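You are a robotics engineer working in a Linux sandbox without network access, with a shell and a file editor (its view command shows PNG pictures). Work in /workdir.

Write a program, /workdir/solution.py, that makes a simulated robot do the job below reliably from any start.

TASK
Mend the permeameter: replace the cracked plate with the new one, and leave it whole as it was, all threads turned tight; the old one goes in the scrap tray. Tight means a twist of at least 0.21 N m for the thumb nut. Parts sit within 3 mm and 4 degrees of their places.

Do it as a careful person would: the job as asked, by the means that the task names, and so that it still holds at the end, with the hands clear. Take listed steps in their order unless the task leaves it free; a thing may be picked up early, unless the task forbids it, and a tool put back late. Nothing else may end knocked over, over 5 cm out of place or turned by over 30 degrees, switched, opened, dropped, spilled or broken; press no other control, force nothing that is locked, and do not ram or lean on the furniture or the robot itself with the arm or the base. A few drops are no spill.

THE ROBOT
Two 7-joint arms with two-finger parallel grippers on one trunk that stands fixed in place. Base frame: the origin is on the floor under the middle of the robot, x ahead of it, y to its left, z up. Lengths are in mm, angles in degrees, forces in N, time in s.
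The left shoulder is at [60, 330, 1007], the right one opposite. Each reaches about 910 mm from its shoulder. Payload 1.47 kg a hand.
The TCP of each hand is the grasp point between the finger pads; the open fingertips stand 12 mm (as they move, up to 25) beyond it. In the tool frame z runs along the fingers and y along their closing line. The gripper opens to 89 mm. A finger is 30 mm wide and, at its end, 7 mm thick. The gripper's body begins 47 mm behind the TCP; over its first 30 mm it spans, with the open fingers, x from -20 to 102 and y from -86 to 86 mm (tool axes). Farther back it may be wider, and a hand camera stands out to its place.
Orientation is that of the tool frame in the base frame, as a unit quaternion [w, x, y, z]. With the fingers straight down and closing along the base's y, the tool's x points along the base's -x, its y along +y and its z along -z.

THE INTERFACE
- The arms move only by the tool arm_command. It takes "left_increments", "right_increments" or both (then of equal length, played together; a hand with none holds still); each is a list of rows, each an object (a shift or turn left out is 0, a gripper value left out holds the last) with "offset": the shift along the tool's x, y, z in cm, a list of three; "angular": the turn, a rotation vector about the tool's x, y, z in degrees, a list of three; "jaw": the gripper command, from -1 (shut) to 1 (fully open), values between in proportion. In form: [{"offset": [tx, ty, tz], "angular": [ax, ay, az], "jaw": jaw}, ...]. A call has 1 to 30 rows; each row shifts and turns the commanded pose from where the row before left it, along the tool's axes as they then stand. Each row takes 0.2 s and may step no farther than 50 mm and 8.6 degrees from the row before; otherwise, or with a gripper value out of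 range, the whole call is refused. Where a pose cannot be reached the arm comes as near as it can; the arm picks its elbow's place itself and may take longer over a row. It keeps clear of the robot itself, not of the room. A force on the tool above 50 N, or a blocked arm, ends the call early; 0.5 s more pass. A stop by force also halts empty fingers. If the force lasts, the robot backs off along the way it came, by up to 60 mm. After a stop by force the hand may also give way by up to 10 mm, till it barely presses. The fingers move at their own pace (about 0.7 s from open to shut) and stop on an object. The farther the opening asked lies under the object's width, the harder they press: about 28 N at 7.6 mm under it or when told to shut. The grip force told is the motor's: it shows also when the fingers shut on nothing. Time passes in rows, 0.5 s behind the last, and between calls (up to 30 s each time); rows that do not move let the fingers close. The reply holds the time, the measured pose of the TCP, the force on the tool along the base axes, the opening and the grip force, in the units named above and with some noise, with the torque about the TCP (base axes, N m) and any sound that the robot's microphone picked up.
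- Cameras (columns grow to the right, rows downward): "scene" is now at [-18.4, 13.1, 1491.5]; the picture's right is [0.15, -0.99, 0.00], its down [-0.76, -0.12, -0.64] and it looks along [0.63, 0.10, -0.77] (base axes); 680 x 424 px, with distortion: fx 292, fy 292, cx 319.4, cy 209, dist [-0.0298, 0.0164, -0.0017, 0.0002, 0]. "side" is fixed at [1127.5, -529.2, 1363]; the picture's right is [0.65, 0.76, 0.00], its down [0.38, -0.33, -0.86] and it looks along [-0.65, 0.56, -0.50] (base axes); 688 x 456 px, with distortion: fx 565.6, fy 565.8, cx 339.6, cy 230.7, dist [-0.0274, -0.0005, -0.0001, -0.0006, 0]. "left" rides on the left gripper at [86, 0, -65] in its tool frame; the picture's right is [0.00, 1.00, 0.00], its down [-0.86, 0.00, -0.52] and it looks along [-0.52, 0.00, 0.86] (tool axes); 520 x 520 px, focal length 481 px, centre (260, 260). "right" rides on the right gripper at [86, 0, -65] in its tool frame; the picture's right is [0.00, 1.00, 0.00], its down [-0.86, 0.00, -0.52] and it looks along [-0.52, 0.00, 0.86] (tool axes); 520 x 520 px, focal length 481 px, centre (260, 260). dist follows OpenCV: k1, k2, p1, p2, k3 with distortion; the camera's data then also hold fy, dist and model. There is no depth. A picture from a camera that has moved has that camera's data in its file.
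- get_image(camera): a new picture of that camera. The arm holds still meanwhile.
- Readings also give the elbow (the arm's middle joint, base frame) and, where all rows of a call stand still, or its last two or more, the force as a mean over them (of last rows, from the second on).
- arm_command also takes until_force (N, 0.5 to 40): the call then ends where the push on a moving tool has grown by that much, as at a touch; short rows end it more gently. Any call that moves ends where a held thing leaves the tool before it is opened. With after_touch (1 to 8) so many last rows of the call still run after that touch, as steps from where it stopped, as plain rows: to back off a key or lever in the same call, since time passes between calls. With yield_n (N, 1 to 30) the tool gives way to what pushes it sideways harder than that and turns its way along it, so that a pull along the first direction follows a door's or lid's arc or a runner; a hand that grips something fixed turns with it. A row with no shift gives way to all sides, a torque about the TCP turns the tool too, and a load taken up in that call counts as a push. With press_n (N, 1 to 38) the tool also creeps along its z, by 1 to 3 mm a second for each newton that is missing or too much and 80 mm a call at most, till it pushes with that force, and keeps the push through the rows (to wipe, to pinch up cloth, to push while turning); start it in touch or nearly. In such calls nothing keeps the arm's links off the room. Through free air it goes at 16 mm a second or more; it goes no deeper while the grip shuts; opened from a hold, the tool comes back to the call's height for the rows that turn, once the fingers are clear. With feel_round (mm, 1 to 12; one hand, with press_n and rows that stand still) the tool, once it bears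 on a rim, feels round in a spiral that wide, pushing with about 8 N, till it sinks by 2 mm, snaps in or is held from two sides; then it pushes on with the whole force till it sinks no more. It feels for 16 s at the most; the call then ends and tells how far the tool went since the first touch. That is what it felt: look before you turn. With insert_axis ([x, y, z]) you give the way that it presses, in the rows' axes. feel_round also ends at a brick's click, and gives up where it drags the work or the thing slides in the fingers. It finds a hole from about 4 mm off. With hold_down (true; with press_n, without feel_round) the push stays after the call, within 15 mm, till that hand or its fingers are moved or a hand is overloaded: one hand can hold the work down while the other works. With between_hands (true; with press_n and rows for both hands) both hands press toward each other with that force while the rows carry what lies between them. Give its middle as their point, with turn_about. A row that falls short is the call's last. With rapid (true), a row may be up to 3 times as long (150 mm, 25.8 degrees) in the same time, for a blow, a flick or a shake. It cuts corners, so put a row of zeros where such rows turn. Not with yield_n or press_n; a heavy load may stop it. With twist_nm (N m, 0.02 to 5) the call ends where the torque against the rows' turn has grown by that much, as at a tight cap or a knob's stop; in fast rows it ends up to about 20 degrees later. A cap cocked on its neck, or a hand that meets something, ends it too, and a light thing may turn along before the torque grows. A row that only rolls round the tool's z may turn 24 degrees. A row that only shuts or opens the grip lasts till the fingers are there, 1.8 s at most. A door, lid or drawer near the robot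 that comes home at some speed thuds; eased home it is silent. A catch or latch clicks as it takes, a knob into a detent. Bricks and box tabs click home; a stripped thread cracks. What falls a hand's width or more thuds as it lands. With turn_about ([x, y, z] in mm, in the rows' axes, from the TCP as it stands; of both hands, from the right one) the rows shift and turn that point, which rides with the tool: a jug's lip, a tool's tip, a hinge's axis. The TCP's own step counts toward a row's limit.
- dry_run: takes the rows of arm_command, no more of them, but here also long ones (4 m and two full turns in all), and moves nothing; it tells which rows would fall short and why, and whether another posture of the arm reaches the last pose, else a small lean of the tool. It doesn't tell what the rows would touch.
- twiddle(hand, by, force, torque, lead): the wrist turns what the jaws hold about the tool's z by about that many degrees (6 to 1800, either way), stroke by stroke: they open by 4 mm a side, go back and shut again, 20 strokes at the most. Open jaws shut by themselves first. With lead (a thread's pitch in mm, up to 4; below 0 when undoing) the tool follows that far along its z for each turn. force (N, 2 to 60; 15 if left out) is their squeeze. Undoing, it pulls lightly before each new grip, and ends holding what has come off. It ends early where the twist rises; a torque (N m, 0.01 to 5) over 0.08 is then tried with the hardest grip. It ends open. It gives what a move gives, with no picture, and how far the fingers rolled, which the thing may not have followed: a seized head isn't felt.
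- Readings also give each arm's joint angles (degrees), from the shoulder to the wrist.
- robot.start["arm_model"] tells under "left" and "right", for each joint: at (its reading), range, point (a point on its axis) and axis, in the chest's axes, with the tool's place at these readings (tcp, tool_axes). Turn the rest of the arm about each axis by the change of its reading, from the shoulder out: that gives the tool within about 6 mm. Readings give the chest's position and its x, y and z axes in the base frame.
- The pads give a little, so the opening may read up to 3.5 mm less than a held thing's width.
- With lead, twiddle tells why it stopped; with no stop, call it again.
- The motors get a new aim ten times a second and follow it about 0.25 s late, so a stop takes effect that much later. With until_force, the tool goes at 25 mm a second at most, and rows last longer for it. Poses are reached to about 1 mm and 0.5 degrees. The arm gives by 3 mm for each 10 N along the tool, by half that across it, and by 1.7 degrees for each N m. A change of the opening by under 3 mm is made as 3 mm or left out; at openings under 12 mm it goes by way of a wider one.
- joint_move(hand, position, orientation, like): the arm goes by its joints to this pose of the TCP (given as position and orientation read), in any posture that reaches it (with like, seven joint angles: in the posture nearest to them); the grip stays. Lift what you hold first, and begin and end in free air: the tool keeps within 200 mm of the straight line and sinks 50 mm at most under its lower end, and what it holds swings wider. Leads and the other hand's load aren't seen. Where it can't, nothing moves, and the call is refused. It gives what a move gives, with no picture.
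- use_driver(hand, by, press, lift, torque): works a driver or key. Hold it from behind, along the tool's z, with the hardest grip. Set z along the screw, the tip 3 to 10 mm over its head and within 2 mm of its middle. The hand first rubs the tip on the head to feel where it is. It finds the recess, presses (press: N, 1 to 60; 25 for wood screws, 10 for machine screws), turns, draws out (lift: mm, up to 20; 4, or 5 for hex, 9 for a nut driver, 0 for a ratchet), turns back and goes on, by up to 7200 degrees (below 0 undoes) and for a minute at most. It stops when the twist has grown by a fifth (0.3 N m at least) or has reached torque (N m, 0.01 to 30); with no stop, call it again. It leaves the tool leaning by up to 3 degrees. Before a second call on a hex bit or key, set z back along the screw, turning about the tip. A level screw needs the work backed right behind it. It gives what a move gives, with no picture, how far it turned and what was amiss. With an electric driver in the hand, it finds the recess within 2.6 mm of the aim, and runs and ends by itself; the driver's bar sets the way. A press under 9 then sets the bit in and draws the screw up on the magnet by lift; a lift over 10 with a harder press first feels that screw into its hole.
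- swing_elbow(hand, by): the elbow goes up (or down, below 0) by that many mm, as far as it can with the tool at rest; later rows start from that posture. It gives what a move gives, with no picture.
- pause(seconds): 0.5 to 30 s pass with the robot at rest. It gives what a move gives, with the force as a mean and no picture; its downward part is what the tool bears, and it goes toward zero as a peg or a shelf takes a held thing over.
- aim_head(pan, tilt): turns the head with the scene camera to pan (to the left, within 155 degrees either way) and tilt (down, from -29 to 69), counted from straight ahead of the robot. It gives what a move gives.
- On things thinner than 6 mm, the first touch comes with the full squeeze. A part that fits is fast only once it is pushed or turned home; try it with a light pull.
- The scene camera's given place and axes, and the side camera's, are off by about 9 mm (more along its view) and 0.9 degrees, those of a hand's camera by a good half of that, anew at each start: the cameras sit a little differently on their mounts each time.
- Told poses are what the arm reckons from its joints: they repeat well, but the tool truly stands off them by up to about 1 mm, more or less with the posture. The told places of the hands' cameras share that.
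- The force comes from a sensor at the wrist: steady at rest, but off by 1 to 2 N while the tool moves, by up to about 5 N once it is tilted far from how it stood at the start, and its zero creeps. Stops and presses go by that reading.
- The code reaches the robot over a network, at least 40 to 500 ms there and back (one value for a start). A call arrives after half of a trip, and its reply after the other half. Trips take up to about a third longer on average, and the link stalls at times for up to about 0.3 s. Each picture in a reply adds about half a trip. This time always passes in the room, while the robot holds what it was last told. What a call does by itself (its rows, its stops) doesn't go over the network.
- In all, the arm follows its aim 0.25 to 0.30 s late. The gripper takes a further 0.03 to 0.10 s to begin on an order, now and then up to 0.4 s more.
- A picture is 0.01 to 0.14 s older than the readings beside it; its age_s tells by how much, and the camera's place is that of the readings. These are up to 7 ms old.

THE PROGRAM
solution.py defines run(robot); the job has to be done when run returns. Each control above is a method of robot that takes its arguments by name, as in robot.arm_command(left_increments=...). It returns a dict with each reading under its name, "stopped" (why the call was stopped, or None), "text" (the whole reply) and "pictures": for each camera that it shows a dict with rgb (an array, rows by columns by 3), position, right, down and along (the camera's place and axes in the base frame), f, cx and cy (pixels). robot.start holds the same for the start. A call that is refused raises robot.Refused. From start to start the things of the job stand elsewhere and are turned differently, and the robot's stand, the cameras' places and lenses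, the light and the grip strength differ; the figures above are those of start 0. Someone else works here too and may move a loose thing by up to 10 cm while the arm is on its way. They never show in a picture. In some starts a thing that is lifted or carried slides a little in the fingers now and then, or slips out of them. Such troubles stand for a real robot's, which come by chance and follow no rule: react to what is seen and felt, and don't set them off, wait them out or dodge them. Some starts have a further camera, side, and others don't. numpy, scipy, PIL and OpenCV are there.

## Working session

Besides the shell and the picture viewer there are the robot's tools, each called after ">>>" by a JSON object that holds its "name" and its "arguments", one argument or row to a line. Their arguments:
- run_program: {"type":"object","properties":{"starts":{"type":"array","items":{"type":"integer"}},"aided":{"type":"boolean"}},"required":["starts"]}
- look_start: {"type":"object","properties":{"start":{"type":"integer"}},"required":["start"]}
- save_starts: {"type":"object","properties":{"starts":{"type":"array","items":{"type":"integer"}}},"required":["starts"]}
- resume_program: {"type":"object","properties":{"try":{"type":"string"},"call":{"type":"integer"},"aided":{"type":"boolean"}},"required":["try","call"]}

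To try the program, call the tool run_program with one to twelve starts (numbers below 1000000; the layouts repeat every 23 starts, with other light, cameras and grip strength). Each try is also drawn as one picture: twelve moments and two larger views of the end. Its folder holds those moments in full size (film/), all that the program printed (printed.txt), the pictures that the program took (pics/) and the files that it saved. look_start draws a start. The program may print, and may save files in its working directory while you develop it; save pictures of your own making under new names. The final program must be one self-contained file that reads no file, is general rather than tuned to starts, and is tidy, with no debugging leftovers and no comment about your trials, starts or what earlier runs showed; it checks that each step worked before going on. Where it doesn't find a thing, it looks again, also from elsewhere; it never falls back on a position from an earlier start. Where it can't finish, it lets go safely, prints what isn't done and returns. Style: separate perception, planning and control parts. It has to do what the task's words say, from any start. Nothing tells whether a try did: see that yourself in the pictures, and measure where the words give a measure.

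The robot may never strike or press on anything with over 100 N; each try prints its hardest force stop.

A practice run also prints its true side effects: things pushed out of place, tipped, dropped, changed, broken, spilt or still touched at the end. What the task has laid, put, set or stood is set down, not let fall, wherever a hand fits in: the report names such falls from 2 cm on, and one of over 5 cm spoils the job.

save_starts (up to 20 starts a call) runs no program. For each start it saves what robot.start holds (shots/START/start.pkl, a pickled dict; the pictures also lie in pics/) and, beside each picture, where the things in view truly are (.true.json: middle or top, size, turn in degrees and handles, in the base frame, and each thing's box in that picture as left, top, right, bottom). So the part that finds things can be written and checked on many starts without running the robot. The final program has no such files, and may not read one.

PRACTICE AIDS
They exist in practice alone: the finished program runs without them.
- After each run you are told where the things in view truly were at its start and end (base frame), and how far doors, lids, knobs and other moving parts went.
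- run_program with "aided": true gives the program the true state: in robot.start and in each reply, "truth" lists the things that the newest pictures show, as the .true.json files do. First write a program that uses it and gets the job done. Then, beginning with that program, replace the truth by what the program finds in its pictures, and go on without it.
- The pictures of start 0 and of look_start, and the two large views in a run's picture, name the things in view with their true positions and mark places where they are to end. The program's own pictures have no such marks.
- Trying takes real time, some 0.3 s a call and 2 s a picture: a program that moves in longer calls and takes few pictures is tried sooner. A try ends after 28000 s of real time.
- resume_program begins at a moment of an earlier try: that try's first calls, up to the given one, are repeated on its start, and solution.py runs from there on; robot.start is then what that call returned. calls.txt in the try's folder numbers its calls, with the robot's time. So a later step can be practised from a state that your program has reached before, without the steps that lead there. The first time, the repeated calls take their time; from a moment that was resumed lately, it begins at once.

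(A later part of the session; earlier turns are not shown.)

```bash
cd /workdir; cat src/p6_job.py; cat dev/wrap.py; cat build.sh
```

```text
# ======================================================================
# THE JOB
# ======================================================================

TRIES = 6


class Job:
    """The steps of the repair. Each goes by what is seen, so that it can be begun again after a mishap."""

    def __init__(self, robot):
        self.link, self.bench = Link(robot), Bench()
        self.hands = {side: Hand(self.link, side, self.bench) for side in SHOULDER}
        self.main = self.active = self.hands["left"]    # the hand that works on the cell, and the one now at work
        self.home = None                                # where the cell is to stand at the end

    def steps(self):
        bench = self.bench
        return ([("find the cell, the new plate and the scrap tray", self.survey, ()),
                 ("slide the cell within reach", self.draw_near, ())]
                + [(f"take off the {part.name}", self.take_off, (part,)) for part in (*bench.nuts, bench.head, bench.ring)]
                + [("put the cracked plate in the scrap tray", self.scrap, (bench.old_plate,))]
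                + [(f"put on the {part.name}", self.put_on, (part,)) for part in (bench.new_plate, bench.ring, bench.head, *bench.nuts)]
                + [("make sure that the thumb nut is tight", self.tighten, (nut,)) for nut in bench.nuts]
                + [("leave the cell where it stood", self.put_back, ())])

    def attempt(self, step, *parts):
        for done in range(TRIES):
            try:
                if done:
                    self.recover(*parts)
                step(*parts)
                return True
            except Mishap as mishap:
                print(f"  {mishap}")
        return False

    def recover(self, part=None):
        """Empty the hand, and see whether the part has ended up on the cell or on the bench."""
        hand = self.active
        hand.aim = hand.pose
        if hand.load:
            hand.rise()
            hand.look()
            self.park(hand)
        elif hand.read("gripper_force") > 5:
            hand.jaws(hand.opening + 14)
        hand.rise()
        if part and (part in self.bench.stack or span(part.place[:3, 3], self.bench.cell.place[:3, 3]) < SEARCH_REACH):
            self.inspect(part)
        if part in self.bench.loose:
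            self.search(part)

    def stand_down(self):
        self.attempt(self.recover)
        for hand in self.hands.values():
            self.attempt(hand.rest)

    def use(self, hand):
        if hand is not self.active:
            self.active.rest()
            self.active = hand
        return hand

    def hand_for(self, part, point):
        """The hand to work at a point: the main one, unless the other has to lean much less."""
        return min(self.hands.values(), key=lambda hand: (lean_needed(hand.side, part, point) + 10 * (hand is not self.main),
                                                          span(point, SHOULDER[hand.side])))

    # ------------------------------------------------------------------ looking

    def clues(self, part):
        """Rough places for a thing: where it was, then from the head's camera, then from high over the bench."""
        bench, middle = self.bench, np.array([650.0, 0.0, self.bench.level])
        if part.place is not None:
            yield part.place
        for pan in (0, 25, -25):
            self.active.rest()
            picture = self.link.look_from_head(pan)
            picture.screens += bench.others(part)
            yield from (place for _, place in blobs(picture, part.shape, bench.level, middle, 500))
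        for side, heading in itertools.product(SHOULDER, (-20, 10, -45)):
            point = at_height(pose(SHOULDER[side] + 650 * direction(heading if side == "left" else -heading)), bench.level)[:3, 3]
            picture = self.view(self.hands[side], view_pose(side, point, bench.level, 400, 180), part)
            yield from (place for _, place in blobs(picture, part.shape, bench.level, point, 300))

    def view(self, hand, tool, sought):
        """A picture from over the bench, in which the other known things are marked."""
        self.use(hand).hover(tool)
        picture = hand.look()
        picture.screens += self.bench.others(sought)
        if sought is not self.bench.cell and self.main.calibrated:
            picture.screens.append((self.bench.cell.place, cell_shape(self.bench.stack).prisms))
        return picture

    def sight(self, hand, picture, part, expected):
        """Note where the picture shows a thing on the bench; tells whether it does."""
        place = find(picture, part.shape, at_height(expected, self.bench.level), SEARCH_REACH, 0.3 if hand.calibrated else 12)
        if place is not None:
            part.place = at_height(place, self.bench.level)
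        return place is not None

    def search(self, part):
        for clue in self.clues(part):
            point = apply(at_height(clue, self.bench.level), part.shape.level * UP)
            hand = min(self.hands.values(), key=lambda h: span(point, SHOULDER[h.side]) - 100 * h.calibrated)
            for distance, roll in ((320, 180), (380, 120), (380, 240)) if clue is part.place else ((300, 180),):
                tool = view_pose(hand.side, point, self.bench.level, distance, roll)
                if tool is not None and self.sight(hand, self.view(hand, tool, part), part, clue):
                    return
        raise Mishap(f"the {part.name} is nowhere to be seen")

    def calibrate(self, hand, part):
        """Find how the camera sits on the hand, by looking at a thing from all round; gives the pictures."""
        pictures, places, hand.mount = [], [], np.eye(4)
        for tool in views_all_round(hand.side, apply(part.place, part.shape.level * UP), self.bench.level, hand.roll > 180):
            picture = self.view(hand, tool, part)
            place = find(picture, part.shape, part.place, 60, 12)
            if place is not None:
                pictures.append(picture)
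                places.append(place)
        fit = calibrate(pictures, places, part.shape) if len(pictures) >= 3 else None
        if fit is None or fit.support < 0.8:
            self.search(part)
            raise Mishap(f"the views of the {part.name} did not agree")
        hand.mount, part.place, hand.calibrated = fit.mount, fit.place, True
        return pictures

    def correct_height(self, hand, part, error):
        """What the camera took for a thing's height was low by this much; so the camera sits higher on the hand."""
        hand.mount = inverse(CAMERA) @ shifted(CAMERA @ hand.mount, [0, 0, -error])
        part.place = shifted(part.place, error * UP)

    def over_seat(self, part):
        """Hover over a part's seat and take the cell's place anew; gives the picture."""
        bench, hand = self.bench, self.use(self.main)
        others = [p for p in bench.stack if p is not part]
        stacks = [others] if hand.load else [others + [part], others][::1 if part in bench.stack else -1]
        for _ in range(3):
            hand.hover(bench.plan_cell(hand.side, nominal_hold(part), bench.seat_of(part)[:3, 3]))
            picture = hand.look()
            picture.screens += bench.others(part)
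            before, place = bench.cell.place, find_cell(picture, stacks, bench.cell.place)
            if place is None and hand.load:
                raise Mishap("the cell could not be made out")
            if place is None:
                bench.cell.shape = cell_shape(stacks[0])
                self.search(bench.cell)
                self.use(hand)
            else:
                bench.cell.place = at_height(place, bench.level)
            if span(bench.cell.place[:3, 3], before[:3, 3]) > 15:
                self.home = bench.cell.place @ inverse(before) @ self.home
            elif place is not None:
                picture.screens.append((bench.cell.place, cell_shape(others).prisms))
                return picture
        raise Mishap("the cell could not be made out")

    def inspect(self, part):
        """See whether a part is on the cell, and note it; tells whether it sits in its seat."""
        bench, picture = self.bench, self.over_seat(part)
        place = find_on_cell(picture, part, bench.seat_of(part))
        here, there = (bench.loose, bench.stack) if place is None else (bench.stack, bench.loose)
        if part in there:
            there.remove(part)
            here.append(part)
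        if place is None:
            part.place = bench.cell.place if part.place is None else part.place
            return False
        part.place, error = place, inverse(bench.seat_of(part)) @ place
        return np.linalg.norm(error[:2, 3]) < 2.2 and abs(error[2, 3]) < 2.2 and tilt_of(error) < 3

    # ------------------------------------------------------------------ moving things about the bench

    def pick(self, hand, part, leans):
        """Grip a part on the bench and lift it, looking at it from high up and again from close by."""
        bench = self.bench
        if not hand.calibrated:
            self.calibrate(hand, part)
            self.correct_height(hand, part, bench.level - part.place[2, 3])
        hand.jaws(part.opening)
        looks = 0
        for _ in range(7):
            plan = bench.plan_grip(hand.side, part, leans)
            if plan is None:
                raise Mishap(f"the {part.name} lies where this hand can't grip it")
            held, tool = plan
            if looks == 2:
                hand.grasp(part, tool, 0.0)
                bench.loose.remove(part)
                hand.load, hand.held = part, held
                hand.move(shifted(hand.aim, 12 * UP), 4.0)
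                hand.rise()
                return
            if looks == 0:
                picture = self.view(hand, tool, part)
            else:
                hand.hover(tool)
                hand.move(shifted(tool, 55 * UP), 20.0)
                picture = hand.look()
                picture.screens += bench.others(part) + [(bench.cell.place, cell_shape(bench.stack).prisms)]
            before = part.place
            if not self.sight(hand, picture, part, before):
                self.search(part)
                self.use(hand)
            looks = looks + 1 if span(before[:3, 3], part.place[:3, 3]) < (30, 6)[looks] else 0
        raise Mishap(f"the {part.name} does not stay where it is seen")

    def set_down(self, hand, tool):
        """Lower the held part till it stands, let go, and see that it is there."""
        hand.hover(tool)
        hand.move(shifted(tool, 55 * UP), 20.0)
        if hand.touch_down(tool, 7.0 if hand.hold_seen else 16.0) > 6 and hand.hold_seen:
            raise Mishap(f"the {hand.load.name} came down on something")
        part = hand.let_go()
        hand.move(shifted(hand.aim, 20 * UP), 8.0)
        hand.rise()
        return part

    def park(self, hand, taker=None):
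        plan = self.bench.plan_parking(hand.side, hand.load, hand.held, (taker or hand).side)
        if plan is None:
            raise Mishap(f"there is no room to put the {hand.load.name} down")
        try:
            self.set_down(hand, plan[0])
        except Mishap:
            self.bench.rule_out(plan[1])
            raise

    def fetch(self, hand, part, leans):
        """Get a part from the bench into this hand; one that is too far for that is first put down nearer."""
        if self.bench.plan_grip(hand.side, part, leans) is None:
            helper = self.use(self.hand_for(part, part.place[:3, 3]))
            self.pick(helper, part, LEANS)
            helper.look()
            self.park(helper, hand)
        self.pick(self.use(hand), part, leans)

    # ------------------------------------------------------------------ work on the cell

    def grip_on_cell(self, part):
        """The pose in which to grip a part where it was last seen on the cell."""
        return self.bench.plan_cell(self.main.side, nominal_hold(part), part.place[:3, 3])

    def slide(self, goal):
        """Slide the whole cell by the bar of its head, taking a little of its weight."""
        bench, hand = self.bench, self.main
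        if not self.inspect(bench.head):
            raise Mishap("the head is not in its seat")
        hand.jaws(bench.head.opening)
        hand.grasp(bench.head, self.grip_on_cell(bench.head), 0.0)
        end = goal @ inverse(bench.cell.place) @ hand.aim
        hand.move(shifted(hand.aim, 2.5 * UP), 1.0)
        hand.move(shifted(end, 2.5 * UP), 2.0)
        hand.move(end, 1.0)
        hand.jaws(bench.head.opening)
        bench.cell.place = goal
        self.inspect(bench.head)

    def turn(self, nut, by, **options):
        seat = self.bench.seat_of(nut)[:3, 3]
        return self.main.twiddle(self.bench.plan_cell(self.main.side, nominal_hold(nut), seat), nut.place[2, 3] - seat[2], by, **options)

    def unscrew(self, nut):
        self.main.approach(self.grip_on_cell(nut))
        if "come off" not in self.turn(nut, -900, force=25, torque=0.8):
            raise Mishap("the thumb nut has not come off its thread")
        self.main.shut_on(nut)

    def screw_home(self, nut):
        stopped = self.turn(nut, 720, force=15, torque=TIGHT)
        self.main.jaws(nut.opening)
        if not self.inspect(nut):
            raise Mishap("the thumb nut has not gone all the way down")
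        if "torque asked" not in stopped:
            raise Mishap("the thumb nut is not tight yet")

    def take_out(self, part):
        """Lift a part off the cell, straight up till it is clear of what guides it."""
        bench, hand = self.bench, self.use(self.main)
        hand.jaws(part.opening)
        self.inspect(part)
        if part not in bench.stack:
            raise Mishap(f"the {part.name} is not on the cell")
        height = part.place[2, 3] - bench.level
        if part.shape is NUT:
            self.unscrew(part)
            height = part.seat[2] + THREAD_TRAVEL
        else:
            hand.grasp(part, self.grip_on_cell(part), BASE_TOP - height)
        gripped = hand.aim
        clear = bench.plan_cell(hand.side, nominal_hold(part), bench.level * UP + (part.entry + 4) * UP)
        if hand.feel(at_height(gripped, max(clear[2, 3], gripped[2, 3])), 2.0, 10.0) and hand.grips(part):
            hand.move(gripped, 2.0)
            raise Mishap(f"the {part.name} sticks")
        bench.stack.remove(part)
        hand.load, hand.held = part, nominal_hold(part)
        hand.rise()
        hand.look()

    def insert(self, part):
        """Lower the held part into its seat; a nut only as far as the start of its thread."""
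        bench, hand = self.bench, self.main
        self.over_seat(part)
        if not hand.hold_seen or tilt_of(hand.held) > 2:
            raise Mishap(f"the {part.name} sits askew in the fingers")
        seat = shifted(bench.seat_of(part), THREAD_TRAVEL * UP * (part.shape is NUT))
        tool = bench.plan_cell(hand.side, hand.held, seat[:3, 3])
        above = shifted(tool, (bench.level + part.entry + 4 - seat[2, 3]) * UP)
        hand.approach(above)
        hand.trim(above)
        if not hand.feel(shifted(tool, 3 * UP), 1.5):
            hand.feel(shifted(tool, -4 * UP))
        if hand.pose[2, 3] > tool[2, 3] + 2.5:
            hand.play([{}] * 5, press_n=8, feel_round=3)
            if hand.pose[2, 3] > tool[2, 3] + 2.5:
                hand.feel(shifted(tool, -4 * UP))
        if hand.pose[2, 3] > tool[2, 3] + 2.5:
            raise Mishap(f"the {part.name} does not go down into its seat")
        bench.loose.remove(hand.let_go())
        bench.stack.append(part)
        part.place = seat

    # ------------------------------------------------------------------ the steps

    def survey(self):
        bench, cell = self.bench, self.bench.cell
        for hand in self.hands.values():
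            if not hand.resting:
                hand.move(aloft(hand.side, hand.aim, SHOULDER[hand.side][2] - 80))
                hand.rest()
        overview, middle = self.link.look_from_head(0), np.array([650.0, 0.0, bench.level])
        rough = {part: next(iter(blobs(overview, part.shape, bench.level, middle, 500)), (0, None)) for part in (cell, *bench.loose)}
        if cell.place is None:
            cell.place = rough[cell][1]
            self.search(cell)
        self.main = max(self.hands.values(), key=lambda hand: nut_slack(hand.side, cell.place))
        hand = self.use(self.main)
        hand.jaws(WIDE_OPEN)
        pictures = self.calibrate(hand, cell)
        hand.jaws(bench.head.opening)
        tool = bench.plan_cell(hand.side, nominal_hold(bench.head), apply(cell.place, bench.head.seat))
        tool = at_height(tool, cell.place[2, 3] + bench.head.seat[2] + HEAD_DISC_TOP + fingertip(hand.opening))
        hand.hover(tool)
        error = hand.touch_down(tool, 6.0)
        hand.rise()
        if abs(error) > 4.5:
            raise Mishap("the cell is not as high as it seemed")
        self.correct_height(hand, cell, error)
        bench.level, self.home = cell.place[2, 3], cell.place
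        for picture in pictures:
            picture.camera = picture.told @ hand.mount
        if rough[cell][1] is not None and span(rough[cell][1][:3, 3], cell.place[:3, 3]) < 80:
            overview.camera = overview.told = shifted(overview.camera, cell.place[:3, 3] - rough[cell][1][:3, 3])
        for part in bench.loose:
            found = [find_whole(picture, part.shape, cell.place, 400) for picture in pictures]
            found += [place for score, place in blobs(overview, part.shape, bench.level, middle, 500, 1) if score > 0.6]
            part.place = next((at_height(place, bench.level) for place in found if place is not None), None)
            if part.place is None:
                self.search(part)
        bench.chart(pictures, overview)

    def draw_near(self):
        if nut_slack(self.main.side, self.bench.cell.place) < 7:
            self.slide(drawn_near(self.main.side, self.bench.cell.place))
            if nut_slack(self.main.side, self.bench.cell.place) < 7:
                raise Mishap("the cell is still too far off")

    def take_off(self, part):
        if part in self.bench.stack:
            self.take_out(part)
            self.park(self.main)

    def scrap(self, plate):
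        bench = self.bench
        point = bench.tray.place[:3, 3]
        hand = self.hand_for(plate, point)
        lean = lean_needed(hand.side, plate, point)
        if plate in bench.stack:
            self.take_out(plate)
            if hand is not self.main or lean > 12:
                self.park(self.main, hand)
        if not hand.load:
            self.fetch(hand, plate, [angle for angle in LEANS if angle >= min(lean, LEANS[-1])])
        over = tool_for(hand.side, hand.held, point, 180)
        if not self.sight(hand, self.view(hand, over, bench.tray), bench.tray, bench.tray.place):
            self.park(hand)
            self.search(bench.tray)
            raise Mishap("the scrap tray was not where it had been")
        plan = bench.plan_scrap(hand.side, hand.held)
        if plan is None:
            raise Mishap("the scrap tray is out of this hand's reach")
        self.set_down(hand, plan[1])
        place = find(hand.look(), plate.shape, shifted(plate.place, TRAY_FLOOR * UP), SEARCH_REACH, 1.0)
        if place is not None and np.any(np.abs(apply(inverse(bench.tray.place), place[:3, 3])[:2]) > [50, 32]):
            raise Mishap("the cracked plate is not in the scrap tray")
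        bench.loose.remove(plate)

    def put_on(self, part):
        if part in self.bench.stack:
            if part.shape is NUT:
                return self.tighten(part)
            if self.inspect(part):
                return None
            self.take_off(part)
        self.fetch(self.main, part, [0])
        self.insert(part)
        if part.shape is NUT:
            self.screw_home(part)
        elif not self.inspect(part):
            raise Mishap(f"the {part.name} does not sit in its seat")

    def tighten(self, nut):
        hand = self.use(self.main)
        hand.jaws(nut.opening)
        self.inspect(nut)
        if nut not in self.bench.stack:
            raise Mishap("the thumb nut is not on its post")
        hand.approach(self.grip_on_cell(nut))
        self.screw_home(nut)

    def put_back(self):
        error = inverse(self.home) @ self.bench.cell.place
        if np.linalg.norm(error[:3, 3]) > 2.5 or abs(yaw_of(error)) > 3:
            self.slide(self.home)


def run(robot):
    job = Job(robot)
    steps = job.steps()
    while steps:
        what, step, parts = steps[0]
        print(what)
        if not job.attempt(step, *parts):
            break
        steps.pop(0)
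    job.stand_down()
    print("Not done: " + "; ".join(what for what, _, _ in steps) if steps else "The permeameter is mended.")


# ---------------------------------------------------------------- development wrapper
import pickle, time, sys, traceback, builtins
np.set_printoptions(suppress=True, linewidth=220, precision=1)
_LOG = open('log.txt', 'w', buffering=1)
_S = dict(n=0, pic=0, truth={}, t0=time.time(), clock=0, job=None)
def _log(*a): builtins.print(*a, file=_LOG)
def print(*a):
    _log('#####', '%.0fs' % _S['clock'], *a)
    if a and (a[0].startswith('  ') or a[0].startswith(('Not', 'The'))): builtins.print('%.0fs' % _S['clock'], *a)
def _where():
    f = sys._getframe(2); out = []
    while f:
        if f.f_code.co_name in ('attempt',): break
        if not f.f_code.co_name.startswith(('_', '<')) and f.f_code.co_name not in ('call', 'play', 'picture', 'wrapped'): out.append(f.f_code.co_name)
        f = f.f_back
    return '<'.join(out[:4])
class _Robot:
    def __init__(s, r): s.r = r; s.start = r.start; s.Refused = r.Refused
    def __getattr__(s, name):
        def wrapped(**k):
            rep = getattr(s.r, name)(**k); _S['n'] += 1
            if 'truth' in rep: _S['truth'] = rep['truth']
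            if name == 'get_image':
                _log('%d get_image %s  [%s]' % (_S['n'], k['camera'], _where())); return rep
            _S['clock'] = rep.get('clock', 0)
            side = k.get('hand') or ('left' if 'left_increments' in k else 'right')
            rows = k.get(side + '_increments')
            opt = {a: b for a, b in k.items() if not a.endswith('increments') and a != 'hand'}
            what = name if rows is None else 'jaw' if 'jaw' in rows[0] else 'idle' if not rows[0] else '%drows' % len(rows)
            extra = [l for l in rep['text'].split('\n') if not l.startswith(('left', 'right', 'chest', 'head', 'clock')) and l.strip()]
            _log('%d %.0fs %s %s %s p%s F%s Mz %.2f w %.1f g %.0f J7 %.0f %s [%s]' % (_S['n'], _S['clock'], side[0], what, opt or '', np.array(rep[side + '_position']), np.array(rep[side + '_wrist_force']), rep[side + '_moment'][2],
                 rep[side + '_grip_width'], rep[side + '_gripper_force'], rep[side + '_joint angles'][6], ' | '.join(extra)[:400], _where()))
            return rep
        return wrapped
_Pinit = Picture.__init__
def _init(s, data, tcp=None, opening=None, mount=np.eye(4)):
    _Pinit(s, data, tcp, opening, mount); s.n = _S['n']; s.truth = _S['truth']
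    pickle.dump(dict(tcp=tcp, w=opening, mount=mount, truth=_S['truth']), open('p%03d.pkl' % s.n, 'wb'))
Picture.__init__ = _init
_NAMES = {id(NUT): 'thumb nut', id(HEAD): 'cell head', id(RING): 'brass soil ring', id(OLD_PLATE): 'cracked plate', id(NEW_PLATE): 'new plate', id(TRAY): 'scrap'}
def _desc(pic, shape, place):
    name = _NAMES.get(id(shape), 'cell')
    if place is None: return '%s NONE' % name
    s = '%s at %s yaw %.1f tilt %.1f' % (name, place[:3, 3], yaw_of(place), tilt_of(place))
    try:
        f = fit_edges([pic], shape, place, np.zeros(6)); s += ' sup %.2f/%d pur %.2f' % (f.support, f.edges, purity(pic, shape, place))
    except Exception as e: s += ' ?%r' % e
    ts = [t for t in pic.truth or [] if t['name'] == (name if name != 'cell' else 'cell base')]
    if ts:
        g = lambda t: np.array(t.get('centre') or t.get('top'))
        t = min(ts, key=lambda t: span(g(t), place[:3, 3])); c = g(t) - (direction(t['yaw']) * 10.6 if name == 'cell' else 0)
        s += '  ERR %s z %.1f' % (place[:2, 3] - c[:2], place[2, 3] - t.get('foot_top_z', [740])[0]) + (' yaw %.1f' % wrap(yaw_of(place) - t['yaw'], 180) if shape.period == 180 else '') + (' ttilt %s' % t['tilt'] if t.get('tilt') else '')
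    return s
def _spy(name, shape_of, place_of):
    fn = globals()[name]
    def spied(pic, *a, **k):
        _S['depth'] = _S.get('depth', 0) + 1
        out = fn(pic, *a, **k); _S['depth'] -= 1
        if not _S['depth']:
            pickle.dump((name, pic.n, [(p, [(q.outline, q.low, q.high) for q in ps]) for p, ps in pic.screens], None if out is None else place_of(pic, out),
                         [(q.outline, q.low, q.high, q.edges) for q in shape_of(a).prisms], [x for x in a if isinstance(x, np.ndarray)]), _FITS); _FITS.flush()
            _log('      %s #%d: %s' % (name, pic.n, _desc(pic, shape_of(a), None if out is None else place_of(pic, out))),
                 '' if name != 'find_in_hand' or out is None else 'held %s change %s' % (out[:3, 3], out[:3, 3] - a[1][:3, 3]))
        return out
    globals()[name] = spied
_FITS = open('fits.pkl', 'wb')
_spy('find', lambda a: a[0], lambda p, o: o)
_spy('find_cell', lambda a: cell_shape(a[0][0]), lambda p, o: o)
_spy('find_on_cell', lambda a: a[0].shape, lambda p, o: o)
_spy('find_in_hand', lambda a: a[0], lambda p, o: p.tool @ o)
_cal = calibrate
def calibrate(pictures, places, shape):
    f = _cal(pictures, places, shape); _log('      calibrate', len(pictures), 'mount', f.mount[:3, 3], rotvec(f.mount[:3, :3]), 'sup %.2f' % f.support, f.place[:3, 3]); return f
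_chart = Bench.chart
def _chart2(s, *a):
    _chart(s, *a); pickle.dump((s.grid, s.room, s.headroom, s.cell.place, [p.place for p in s.loose]), open('map.pkl', 'wb'))
Bench.chart = _chart2
_run = run
def run(robot):
    try: _run(_Robot(robot))
    except Exception:
        _log(traceback.format_exc()); builtins.print(traceback.format_exc()[-900:])
    builtins.print('calls', _S['n'], 'sim', _S['clock'], 'real %.0f' % (time.time() - _S['t0']))
#!/bin/bash
# build.sh [final]
cd /workdir
out=""
for f in src/p[1-9]_*.py; do [ -n "$out" ] && printf '\n\n'; cat $f | sed -e '/./,$!d'; out=1; done > /tmp/sol.py
if [ "$1" != final ]; then cat dev/wrap.py >> /tmp/sol.py; [ -n "$1" ] && cat "$1" >> /tmp/sol.py; fi
python -m py_compile /tmp/sol.py && cp /tmp/sol.py solution.py && wc -l solution.py
```

View /workdir/start0/pics/000_side.png

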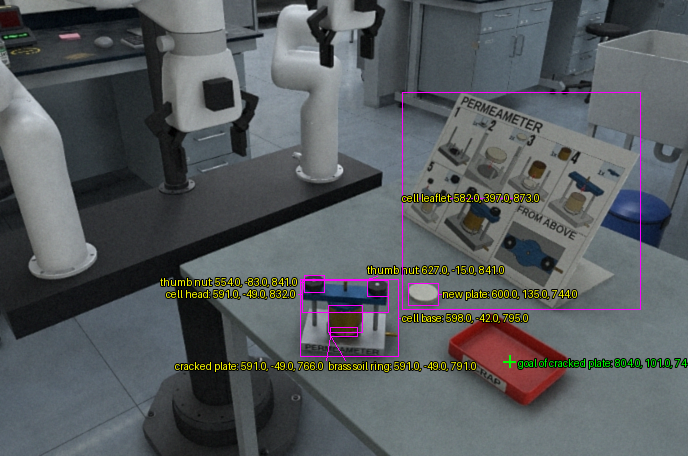

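```bash
cd /workdir; ls; ls runs | tail -30; ls runs/017_start0 | head -30; ls dev; cat dev/ed.py dev/lg.sh dev/nuts.py dev/show.py
```

```text
build.sh
dev
pics
runs
shots
solution.py
src
src_v0
src_v1
start0
view
013_start1
013_start10
013_start14
013_start16
013_start18
013_start20
013_start3
013_start4
013_start5
013_start6
013_start7
014_start2
014_start4
014_start6
015_start2
015_start9
016_start0
016_start2
016_start3
016_start4
016_start6
016_start9
017_start0
017_start1
017_start10
017_start11
017_start2
017_start5
017_start7
017_start8
calls.txt
film
film.png
fits.pkl
log.txt
map.pkl
p006.pkl
p009.pkl
p013.pkl
p016.pkl
p019.pkl
p022.pkl
p025.pkl
p035.pkl
p054.pkl
p066.pkl
p090.pkl
p102.pkl
p108.pkl
p120.pkl
p126.pkl
p138.pkl
p148.pkl
p160.pkl
p163.pkl
p166.pkl
p169.pkl
p172.pkl
p176.pkl
p180.pkl
base.py
c1.py
e1.py
e2.py
e3.py
e4.py
e5.py
e6.py
e7.py
e8.py
e9.py
ed.py
ld.py
lg.sh
lib.py
nuts.py
show.py
wrap.py
def sub(f,a,b):
    f='/workdir/src/'+[x for x in __import__('os').listdir('/workdir/src') if x.startswith(f)][0] if len(f)==2 else f
    s=open(f).read(); assert s.count(a)==1,(f,a,s.count(a)); open(f,'w').write(s.replace(a,b))
#!/bin/bash
# lg.sh RUN PATTERN BEFORE AFTER [NTH]
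f=/workdir/runs/$1/log.txt; n=$(grep -n -E "$2" $f | sed -n "${5:-1}p" | cut -d: -f1)
sed -n "$((n-$3>0?n-$3:1)),$((n+$4))p" $f | sed -E 's/stopped in row ([0-9]+) \((left|right) hand\): the force on the tool changed by as much as was asked; the commanded pose now lies on the row.s line, as far along as the tool got/TOUCH \1/; s/\{.until_force.: ([0-9.]+)\}/u\1/; s/; the commanded pose is now the measured one//; s/  +/ /g' | grep -v -E "idle.*\[(look|touch_down)|get_image" | cut -c1-${W:-210}
import sys,pickle,re,glob,os
for run in sys.argv[1:]:
    run='/workdir/runs/'+run;print('==',run[-11:]);acc=[];on=False
    for l in open(run+'/log.txt'):
        m=re.match(r"(\d+) (\d+)s . twiddle \{'by': (-?[\d.]+).*?'torque': ([\d.]+).*rolled: (-?[\d.]+) \| strokes: (\d+)( \| stopped: (.{22}))?",l)
        if m: acc.append('%d/%s'%(float(m[5]),m[6])+(' [T%s %s]'%(m[4],m[8].replace('the twist at the wrist','twist')[:12]) if m[8] else ''))
        m=re.match(r"(\d+) get_image",l)
        if m and acc:
            f=run+'/p%03d.pkl'%int(m[1])
            tr=pickle.load(open(f,'rb'))['truth'] if os.path.exists(f) else []
            print(' ',' '.join(acc),'| sum',sum(int(a.split('/')[0]) for a in acc),'->',[(t['name'][-4:],t['centre'][2],t['yaw'],t.get('tilt')) for t in tr if t['name'] in('thumb nut','cell head') and t['centre'][2]>800]);acc=[]
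# show.py RUNDIR n n n ...  : pictures with the fits drawn in
import sys,json,pickle
exec(open('/workdir/dev/lib.py').read())
def data(run,n):
    calls=[int(l.split()[0]) for l in open(f'{run}/calls.txt') if 'get_image' in l]
    f=sorted((g for g in glob.glob(f'{run}/pics/*.png') if '/000_' not in g),key=lambda g:int(os.path.basename(g).split('_')[0]))[calls.index(n)];d=json.load(open(f[:-4]+'.json'));d['rgb']=cv2.imread(f)[:,:,::-1].copy();return d
def pic(run,n):
    e=pickle.load(open(f'{run}/p{n:03d}.pkl','rb'));p=Picture(data(run,n),e['tcp'],e['w'],e['mount']);p.truth=e['truth'];return p
def fits(run):
    f=open(f'{run}/fits.pkl','rb');out=[]
    while True:
        try: out.append(pickle.load(f))
        except EOFError: return out
def overlay(im,p,shape,place,k,col=(0,255,0)):
    pts,_=visible_edges(p,shape,place)
    for q in (p.project(apply(place,pts))+0.5)*k-0.5: cv2.circle(im,tuple(int(v*16) for v in q),14,col,-1,cv2.LINE_AA,4)
def base(run,n,k=1):
    return cv2.resize(np.uint8(255*(data(run,n)['rgb'][:,:,::-1]/255)**0.75),None,fx=k,fy=k,interpolation=cv2.INTER_CUBIC)
if __name__=='__main__':
    ims=[];labs=[]
    for a in sys.argv[1:]:
        if not a.isdigit(): run='/workdir/runs/'+a;F=fits(run);continue
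        n=int(a);im=base(run,n);p=pic(run,n)
        for name,m,screens,place,prisms,args in F:
            if m==n and place is not None:
                p.screens=[(pl,[Prism(*q) for q in ps]) for pl,ps in screens]
                overlay(im,p,Shape([Prism(*q) for q in prisms],'',None,20),place,1,{'find_cell':(0,255,255),'find_in_hand':(255,0,255)}.get(name,(0,255,0)))
        ims.append(im);labs.append(f'{run[-12:]} #{n}')
    sheet(ims,min(len(ims),3),labels=labs)
```

```bash
cd /workdir; grep -h "find_on_cell.*thumb nut" runs/01[67]*/log.txt | cut -c1-150 | awk 'NR%2==0' | head -50; echo; grep -c "find_in_hand" runs/01[67]*/log.txt | tr '\n' ' '; echo; grep "find_in_hand.*NONE" runs/01[67]*/log.txt; echo; for r in runs/01[67]*; do awk '/put the cracked/{f=1} /put on the new plate/{f=0} f&&/find #/{l=$0} END{print FILENAME, l}' $r/log.txt | cut -c1-170; done; python dev/nuts.py 017_start0 017_start2 017_start5 | cut -c1-250
```

```text
      find_on_cell #62: thumb nut at [553.9 -83.6 831.3] yaw 56.1 tilt 0.0 sup 0.94/78 pur 1.00  ERR [-1.1 -0.6] z -1.7 
      find_on_cell #64: thumb nut at [634.3  39.5 832.8] yaw 127.1 tilt 0.0 sup 0.96/78 pur 0.72  ERR [-0.7 -0.5] z -0.2 
      find_on_cell #71: thumb nut at [588.9 184.6 831.9] yaw 132.7 tilt 0.0 sup 0.95/76 pur 1.00  ERR [-0.1 -0.4] z -1.1 
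      find_on_cell #68: thumb nut at [644.2 -22.4 832.5] yaw 38.9 tilt 0.0 sup 0.94/79 pur 1.00  ERR [-0.8 -0.4] z -0.5 
      find_on_cell #97: thumb nut at [659.3 240.2 831.6] yaw 59.1 tilt 0.0 sup 0.89/76 pur 1.00  ERR [ 0.3 -0.8] z -1.4 
      find_on_cell #70: thumb nut at [579.  113.6 832.2] yaw 43.8 tilt 0.0 sup 0.88/77 pur 1.00  ERR [-0.  -0.4] z -0.8 
      find_on_cell #66: thumb nut at [553.9 -83.5 831.2] yaw 56.5 tilt 0.0 sup 0.92/78 pur 1.00  ERR [-1.1 -0.5] z -1.8 
      find_on_cell #384: thumb nut at [552.7 -84.3 834.4] yaw 60.5 tilt 0.7 sup 0.89/79 pur 1.00  ERR [-1.3 -1.3] z -2.6 
      find_on_cell #391: thumb nut at [552.5 -84.3 834.3] yaw 61.8 tilt 0.8 sup 0.91/80 pur 1.00  ERR [-1.5 -1.3] z -2.7 
      find_on_cell #409: thumb nut at [552.5 -84.4 834.3] yaw 71.7 tilt 0.7 sup 0.90/79 pur 1.00  ERR [-1.5 -1.4] z -2.7 
      find_on_cell #424: thumb nut at [552.6 -84.3 834.1] yaw 68.7 tilt 0.6 sup 0.93/80 pur 1.00  ERR [-1.4 -1.3] z -2.9 
      find_on_cell #431: thumb nut at [552.4 -84.4 834. ] yaw 67.7 tilt 0.8 sup 0.91/80 pur 1.00  ERR [-1.6 -1.4] z -3.0 
      find_on_cell #443: thumb nut at [552.6 -84.3 834. ] yaw 48.9 tilt 0.6 sup 0.91/80 pur 1.00  ERR [-1.4 -1.3] z -3.0 
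      find_on_cell #458: thumb nut at [552.6 -84.4 834.1] yaw 26.8 tilt 0.7 sup 0.90/79 pur 1.00  ERR [-1.4 -1.4] z -2.9 
      find_on_cell #465: thumb nut at [552.7 -84.4 834. ] yaw 77.3 tilt 0.7 sup 0.90/79 pur 1.00  ERR [-1.3 -1.4] z -3.0 
      find_on_cell #50: thumb nut at [628.7  27.9 832. ] yaw 171.4 tilt 0.0 sup 0.92/79 pur 0.99  ERR [ 0.7 -0.1] z -1.0 
      find_on_cell #317: thumb nut at [627.4  26.7 832. ] yaw -162.9 tilt 0.0 sup 0.94/79 pur 0.99  ERR [ 1.4 -1.3] z 0.0 
      find_on_cell #398: thumb nut at [695.1 -46.9 838.6] yaw 119.4 tilt 0.4 sup 0.96/78 pur 0.98  ERR [ 1.1 -0.9] z -0.4 
      find_on_cell #405: thumb nut at [694.4 -46.4 837.8] yaw 170.4 tilt 0.5 sup 0.92/78 pur 0.99  ERR [ 0.4 -0.4] z -1.2 
      find_on_cell #421: thumb nut at [695.1 -47.  839. ] yaw 158.4 tilt 0.8 sup 0.93/74 pur 0.98  ERR [ 1.1 -1. ] z -0.0 
      find_on_cell #438: thumb nut at [694.6 -46.5 837.8] yaw 144.6 tilt 0.7 sup 0.91/79 pur 0.98  ERR [ 0.6 -0.5] z -1.2 
      find_on_cell #445: thumb nut at [694.5 -46.4 837.8] yaw 144.8 tilt 0.7 sup 0.92/79 pur 0.99  ERR [ 0.5 -0.4] z -1.2 
      find_on_cell #457: thumb nut at [695.  -46.7 838.3] yaw 130.3 tilt 0.2 sup 0.97/79 pur 0.98  ERR [ 1.  -0.7] z -0.7 
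      find_on_cell #470: thumb nut at [694.5 -46.1 837.4] yaw 166.9 tilt 0.6 sup 0.94/77 pur 0.97  ERR [ 0.5 -0.1] z -1.6 
      find_on_cell #68: thumb nut at [659.1 -28.4 831.9] yaw 92.6 tilt 0.0 sup 0.81/77 pur 0.80  ERR [0.1 0.6] z -1.1 
      find_on_cell #400: thumb nut at [657.2 -28.3 836.5] yaw 132.3 tilt 0.8 sup 0.88/75 pur 0.84  ERR [-0.8 -0.3] z -0.5 
      find_on_cell #407: thumb nut at [657.1 -27.1 835.5] yaw 130.0 tilt 0.6 sup 0.96/72 pur 0.79  ERR [-0.9  0.9] z -1.5 
      find_on_cell #421: thumb nut at [657.3 -27.5 835.5] yaw 114.8 tilt 0.5 sup 0.89/76 pur 0.81  ERR [0.3 0.5] z -1.5 
      find_on_cell #438: thumb nut at [657.2 -27.6 835.5] yaw 102.2 tilt 0.3 sup 0.92/78 pur 0.82  ERR [0.2 0.4] z -1.5 
      find_on_cell #445: thumb nut at [657.2 -27.6 835.5] yaw 102.6 tilt 0.7 sup 0.90/78 pur 0.81  ERR [0.2 0.4] z -1.5 
      find_on_cell #464: thumb nut at [657.1 -27.5 835.6] yaw 130.5 tilt 0.5 sup 0.96/72 pur 0.83  ERR [0.1 0.5] z -1.4 
      find_on_cell #479: thumb nut at [657.2 -27.4 835.2] yaw 139.0 tilt 0.5 sup 0.94/77 pur 0.81  ERR [0.2 0.6] z -1.8 
      find_on_cell #486: thumb nut at [657.  -27.2 835. ] yaw 139.2 tilt 0.4 sup 0.91/77 pur 0.82  ERR [0.  0.8] z -2.0 
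      find_on_cell #49: thumb nut at [608.9 102.  831.9] yaw -167.7 tilt 0.0 sup 0.91/78 pur 1.00  ERR [-0.1 -0. ] z -1.1 
      find_on_cell #35: thumb nut at [636.1 139.2 832.9] yaw 127.0 tilt 0.0 sup 0.97/79 pur 0.94  ERR [-0.9 -0.8] z -0.1 
      find_on_cell #321: thumb nut at [636.2 138.4 832.9] yaw 125.7 tilt 0.0 sup 0.95/78 pur 0.93  ERR [-0.8 -1.6] z 1.9 
      find_on_cell #359: thumb nut at [633.3  38.6 840.7] yaw 87.6 tilt 0.7 sup 0.95/80 pur 0.80  ERR [-0.7 -1.4] z 0.7 
      find_on_cell #374: thumb nut at [633.3  38.8 840.3] yaw 103.0 tilt 0.3 sup 0.94/79 pur 0.81  ERR [-0.7 -1.2] z 0.3 
      find_on_cell #381: thumb nut at [633.4  38.8 840.3] yaw 103.0 tilt 0.3 sup 0.94/79 pur 0.80  ERR [-0.6 -1.2] z 0.3 
      find_on_cell #397: thumb nut at [633.3  39.4 839.6] yaw 90.3 tilt 0.3 sup 0.96/80 pur 0.81  ERR [-0.7 -0.6] z -0.4 
      find_on_cell #412: thumb nut at [633.2  39.3 839.4] yaw 109.7 tilt 0.3 sup 0.96/78 pur 0.83  ERR [-0.8 -0.7] z -0.6 
      find_on_cell #419: thumb nut at [632.9  38.1 840.8] yaw 111.7 tilt 1.0 sup 0.95/78 pur 0.81  ERR [-1.1 -1.9] z 0.8 
      find_on_cell #431: thumb nut at [632.9  39.4 839.3] yaw 99.1 tilt 0.3 sup 0.97/79 pur 0.80  ERR [-1.1 -0.6] z -0.7 
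      find_on_cell #451: thumb nut at [633.   38.3 840.3] yaw 136.2 tilt 0.6 sup 1.00/79 pur 0.80  ERR [-1.  -1.7] z 0.3 
      find_on_cell #66: thumb nut at [686.4 147.2 832.7] yaw 86.1 tilt 0.0 sup 0.95/76 pur 1.00  ERR [ 0.4 -0.8] z -0.3 
      find_on_cell #405: thumb nut at [686.2 148.2 839.8] yaw 86.2 tilt 0.2 sup 0.97/78 pur 1.00  ERR [ 0.2 -0.8] z 0.8 
      find_on_cell #412: thumb nut at [686.7 148.6 840.4] yaw 36.0 tilt 0.7 sup 0.99/79 pur 1.00  ERR [ 0.7 -0.4] z 1.4 
      find_on_cell #430: thumb nut at [686.6 148.7 840.4] yaw 46.7 tilt 0.7 sup 0.96/74 pur 1.00  ERR [ 0.6 -0.3] z 1.4 
      find_on_cell #443: thumb nut at [686.8 149.2 841. ] yaw 64.6 tilt 1.4 sup 0.97/79 pur 1.00  ERR [0.8 0.2] z 2.0 
      find_on_cell #450: thumb nut at [686.7 149.1 840.7] yaw 64.6 tilt 1.3 sup 0.96/79 pur 1.00  ERR [0.7 0.1] z 1.7 

runs/016_start0/log.txt:18 runs/016_start2/log.txt:16 runs/016_start3/log.txt:15 runs/016_start4/log.txt:19 runs/016_start6/log.txt:16 runs/016_start9/log.txt:19 runs/017_start0/log.txt:11 runs/017_start1/log.txt:12 runs/017_start10/log.txt:12 runs/017_start11/log.txt:3 runs/017_start2/log.txt:11 runs/017_start5/log.txt:12 runs/017_start7/log.txt:21 runs/017_start8/log.txt:13 
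runs/016_start0/log.txt:      find_in_hand #229: new plate NONE 
runs/016_start0/log.txt:      find_in_hand #231: new plate NONE 
runs/016_start0/log.txt:      find_in_hand #269: new plate NONE 
runs/016_start0/log.txt:      find_in_hand #271: new plate NONE 
runs/016_start0/log.txt:      find_in_hand #309: new plate NONE 
runs/016_start0/log.txt:      find_in_hand #311: new plate NONE 
runs/016_start0/log.txt:      find_in_hand #343: new plate NONE 
runs/016_start0/log.txt:      find_in_hand #345: new plate NONE 
runs/016_start0/log.txt:      find_in_hand #379: new plate NONE 
runs/016_start0/log.txt:      find_in_hand #381: new plate NONE 
runs/016_start0/log.txt:      find_in_hand #413: new plate NONE 
runs/016_start0/log.txt:      find_in_hand #415: new plate NONE 
runs/016_start2/log.txt:      find_in_hand #232: new plate NONE 
runs/016_start2/log.txt:      find_in_hand #234: new plate NONE 
runs/016_start2/log.txt:      find_in_hand #264: new plate NONE 
runs/016_start2/log.txt:      find_in_hand #266: new plate NONE 
runs/016_start2/log.txt:      find_in_hand #296: new plate NONE 
runs/016_start2/log.txt:      find_in_hand #298: new plate NONE 
runs/016_start2/log.txt:      find_in_hand #335: new plate NONE 
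runs/016_start2/log.txt:      find_in_hand #337: new plate NONE 
runs/016_start2/log.txt:      find_in_hand #378: new plate NONE 
runs/016_start2/log.txt:      find_in_hand #380: new plate NONE 
runs/016_start3/log.txt:      find_in_hand #234: new plate NONE 
runs/016_start3/log.txt:      find_in_hand #262: new plate NONE 
runs/016_start3/log.txt:      find_in_hand #264: new plate NONE 
runs/016_start3/log.txt:      find_in_hand #294: new plate NONE 
runs/016_start3/log.txt:      find_in_hand #296: new plate NONE 
runs/016_start3/log.txt:      find_in_hand #326: new plate NONE 
runs/016_start3/log.txt:      find_in_hand #328: new plate NONE 
runs/016_start3/log.txt:      find_in_hand #358: new plate NONE 
runs/016_start3/log.txt:      find_in_hand #360: new plate NONE 
runs/016_start4/log.txt:      find_in_hand #232: new plate NONE 
runs/016_start4/log.txt:      find_in_hand #266: new plate NONE 
runs/016_start4/log.txt:      find_in_hand #268: new plate NONE 
runs/016_start4/log.txt:      find_in_hand #305: new plate NONE 
runs/016_start4/log.txt:      find_in_hand #307: new plate NONE 
runs/016_start4/log.txt:      find_in_hand #340: new plate NONE 
runs/016_start4/log.txt:      find_in_hand #342: new plate NONE 
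runs/016_start4/log.txt:      find_in_hand #382: new plate NONE 
runs/016_start4/log.txt:      find_in_hand #384: new plate NONE 
runs/016_start4/log.txt:      find_in_hand #419: new plate NONE 
runs/016_start4/log.txt:      find_in_hand #421: new plate NONE 
runs/016_start4/log.txt:      find_in_hand #454: new plate NONE 
runs/016_start4/log.txt:      find_in_hand #456: new plate NONE 
runs/016_start6/log.txt:      find_in_hand #271: new plate NONE 
runs/016_start6/log.txt:      find_in_hand #273: new plate NONE 
runs/016_start6/log.txt:      find_in_hand #321: new plate NONE 
runs/016_start6/log.txt:      find_in_hand #323: new plate NONE 
runs/016_start6/log.txt:      find_in_hand #353: new plate NONE 
runs/016_start6/log.txt:      find_in_hand #355: new plate NONE 
runs/016_start6/log.txt:      find_in_hand #389: new plate NONE 
runs/016_start6/log.txt:      find_in_hand #391: new plate NONE 
runs/016_start6/log.txt:      find_in_hand #428: new plate NONE 
runs/016_start6/log.txt:      find_in_hand #430: new plate NONE 
runs/016_start9/log.txt:      find_in_hand #201: new plate NONE 
runs/016_start9/log.txt:      find_in_hand #230: new plate NONE 
runs/016_start9/log.txt:      find_in_hand #232: new plate NONE 
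runs/016_start9/log.txt:      find_in_hand #262: new plate NONE 
runs/016_start9/log.txt:      find_in_hand #264: new plate NONE 
runs/016_start9/log.txt:      find_in_hand #294: new plate NONE 
runs/016_start9/log.txt:      find_in_hand #296: new plate NONE 
runs/016_start9/log.txt:      find_in_hand #328: new plate NONE 
runs/016_start9/log.txt:      find_in_hand #330: new plate NONE 
runs/016_start9/log.txt:      find_in_hand #360: new plate NONE 
runs/016_start9/log.txt:      find_in_hand #362: new plate NONE 
runs/016_start9/log.txt:      find_in_hand #399: new plate NONE 
runs/016_start9/log.txt:      find_in_hand #401: new plate NONE 
runs/017_start11/log.txt:      find_in_hand #64: thumb nut NONE 
runs/017_start11/log.txt:      find_in_hand #104: thumb nut NONE 

runs/016_start0/log.txt       find #209: cracked plate at [822.4 100.  741.7] yaw 123.2 tilt 0.0 sup 1.00/64 pur 1.00  ERR [0.4 0. ] z -2.3 
runs/016_start2/log.txt       find #210: cracked plate at [ 758.  -170.6  743.7] yaw -167.1 tilt 0.0 sup 0.91/64 pur 1.00  ERR [-1.  -0.6] z -0.3 
runs/016_start3/log.txt       find #175: cracked plate at [ 582.6 -129.9  742.2] yaw 138.6 tilt 0.0 sup 0.89/64 pur 1.00  ERR [0.6 0.1] z -1.8 
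runs/016_start4/log.txt       find #213: cracked plate at [ 655.9 -240.7  743.1] yaw 148.7 tilt 0.0 sup 0.92/72 pur 1.00  ERR [0.9 0.3] z -0.9 
runs/016_start6/log.txt       find #244: cracked plate at [706.8 -51.4 742.3] yaw -116.8 tilt 0.0 sup 0.88/64 pur 1.00  ERR [ 0.8 -0.4] z -1.7 
runs/016_start9/log.txt       find #176: cracked plate at [673.  -63.5 742.6] yaw 147.3 tilt 0.0 sup 0.92/64 pur 1.00  ERR [-0.  -0.5] z -1.4 
runs/017_start0/log.txt       find #200: cracked plate at [805.9 100.2 741.5] yaw 122.9 tilt 0.0 sup 1.00/64 pur 1.00  ERR [0.9 0.2] z -2.5 
runs/017_start1/log.txt       find #176: cracked plate at [ 757.2 -271.9  742.1] yaw -175.5 tilt 0.0 sup 0.83/64 pur 1.00  ERR [-0.8 -0.9] z -1.9 
runs/017_start10/log.txt       find #201: cracked plate at [ 759.2 -269.3  742.3] yaw -175.0 tilt 0.0 sup 0.92/64 pur 1.00  ERR [-0.8 -0.3] z -1.7 
runs/017_start11/log.txt 
runs/017_start2/log.txt       find #198: cracked plate at [ 759.5 -169.5  743.7] yaw -166.9 tilt 0.0 sup 0.89/64 pur 1.00  ERR [-1.5 -0.5] z -0.3 
runs/017_start5/log.txt       find #197: cracked plate at [ 809.9 -170.7  743. ] yaw -168.2 tilt 0.0 sup 0.92/64 pur 1.00  ERR [-0.1 -0.7] z -1.0 
runs/017_start7/log.txt       find #198: cracked plate at [ 583.5 -222.5  742.2] yaw -168.5 tilt 0.0 sup 0.97/64 pur 1.00  ERR [-1.5  0.5] z -1.8 
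runs/017_start8/log.txt       find #216: cracked plate at [ 760.2 -168.8  742.9] yaw -167.0 tilt 0.0 sup 0.94/64 pur 1.00  ERR [0.2 0.2] z -1.1 
== /017_start0
  -870/6 -730/5 -720/5 [T0.8 it has come ] | sum -2320 -> [('head', 832.0, 43.0, 0), (' nut', 841.0, 43.0, 0), (' nut', 888.0, -157.0, 0)]
  -890/6 -720/5 -720/5 [T0.8 it has come ] | sum -2330 -> [('head', 832.0, 43.0, 0), (' nut', 891.0, -148.0, 1)]
  720/5 720/5 720/5 232/5 [T0.32 twist] | sum 2392 -> [('head', 834.0, 43.0, 4), (' nut', 840.0, -176.0, 0)]
  720/5 300/4 [T0.32 twist] | sum 1020 -> [('head', 833.0, 42.0, 3), (' nut', 845.0, 100.0, 0), (' nut', 840.0, -176.0, 0)]
  54/2 [T0.32 twist] | sum 54 -> [('head', 833.0, 42.0, 3), (' nut', 845.0, 60.0, 0), (' nut', 840.0, -176.0, 0)]
  1/2 [T0.32 twist] | sum 1 -> [('head', 833.0, 42.0, 3), (' nut', 845.0, 55.0, 0), (' nut', 840.0, -175.0, 0)]
  27/2 [T0.32 twist] | sum 27 -> [('head', 833.0, 42.0, 3), (' nut', 845.0, 37.0, 0), (' nut', 840.0, -175.0, 0)]
  17/2 [T0.32 twist] | sum 17 -> [('head', 833.0, 42.0, 3), (' nut', 845.0, 13.0, 0), (' nut', 840.0, -175.0, 0)]
  1/2 [T0.32 twist] | sum 1 -> [('head', 833.0, 42.0, 3), (' nut', 845.0, 10.0, 0), (' nut', 840.0, -174.0, 0)]
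== /017_start2
  -900/6 -790/5 -540/4 [T0.8 it has come ] | sum -2230 -> [('head', 832.0, -91.0, 0), (' nut', 891.0, -22.0, 0), (' nut', 841.0, -91.0, 0)]
  -900/6 -770/5 -540/4 [T0.8 it has come ] | sum -2210 -> [('head', 832.0, -91.0, 0), (' nut', 890.0, -41.0, 0)]
  720/6 720/6 720/6 343/6 [T0.32 twist] | sum 2503 -> [('head', 834.0, -91.0, 5), (' nut', 839.0, 10.0, 0)]
  114/4 [T0.32 twist] | sum 114 -> [('head', 834.0, -92.0, 5), (' nut', 839.0, 13.0, 0), (' nut', 848.0, -80.0, 0)]
  39/2 [T0.32 twist] | sum 39 -> [('head', 834.0, -92.0, 5), (' nut', 839.0, 17.0, 0), (' nut', 848.0, -116.0, 0)]
  2/2 [T0.32 twist] | sum 2 -> [('head', 834.0, -92.0, 5), (' nut', 839.0, 18.0, 0), (' nut', 848.0, -129.0, 0)]
  31/2 [T0.32 twist] | sum 31 -> [('head', 834.0, -92.0, 5), (' nut', 839.0, 19.0, 0), (' nut', 848.0, -159.0, 0)]
  7/2 [T0.32 twist] | sum 7 -> [('head', 834.0, -92.0, 5), (' nut', 839.0, 20.0, 0), (' nut', 848.0, -170.0, 0)]
  18/2 [T0.32 twist] | sum 18 -> [('head', 834.0, -92.0, 5), (' nut', 839.0, 21.0, 0), (' nut', 848.0, 176.0, 0)]
== /017_start5
  -830/6 -720/5 -720/5 [T0.8 it has come ] | sum -2270 -> [('head', 832.0, -132.0, 0), (' nut', 892.0, -22.0, 1), (' nut', 841.0, -132.0, 0)]
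  -830/6 -720/5 -720/5 [T0.8 it has come ] | sum -2270 -> [('head', 832.0, -132.0, 0), (' nut', 891.0, -23.0, 0)]
  720/5 720/5 720/5 297/5 [T0.32 twist] | sum 2457 -> [('head', 834.0, -132.0, 5), (' nut', 840.0, -88.0, 0)]
  200/3 [T0.32 it turns too] | sum 200 -> [('head', 834.0, -133.0, 5), (' nut', 840.0, -87.0, 0), (' nut', 848.0, -29.0, 0)]
  62/2 [T0.32 twist] | sum 62 -> [('head', 834.0, -133.0, 4), (' nut', 840.0, -85.0, 0), (' nut', 847.0, -69.0, 0)]
  37/2 [T0.32 twist] | sum 37 -> [('head', 834.0, -133.0, 4), (' nut', 840.0, -83.0, 0), (' nut', 847.0, -103.0, 0)]
  47/2 [T0.32 twist] | sum 47 -> [('head', 834.0, -133.0, 4), (' nut', 840.0, -81.0, 0), (' nut', 847.0, -164.0, 0)]
  11/2 [T0.32 twist] | sum 11 -> [('head', 834.0, -133.0, 4), (' nut', 840.0, -79.0, 0), (' nut', 847.0, -175.0, 0)]
  40/2 [T0.32 twist] | sum 40 -> [('head', 834.0, -133.0, 4), (' nut', 840.0, -78.0, 0), (' nut', 847.0, 154.0, 0)]
```

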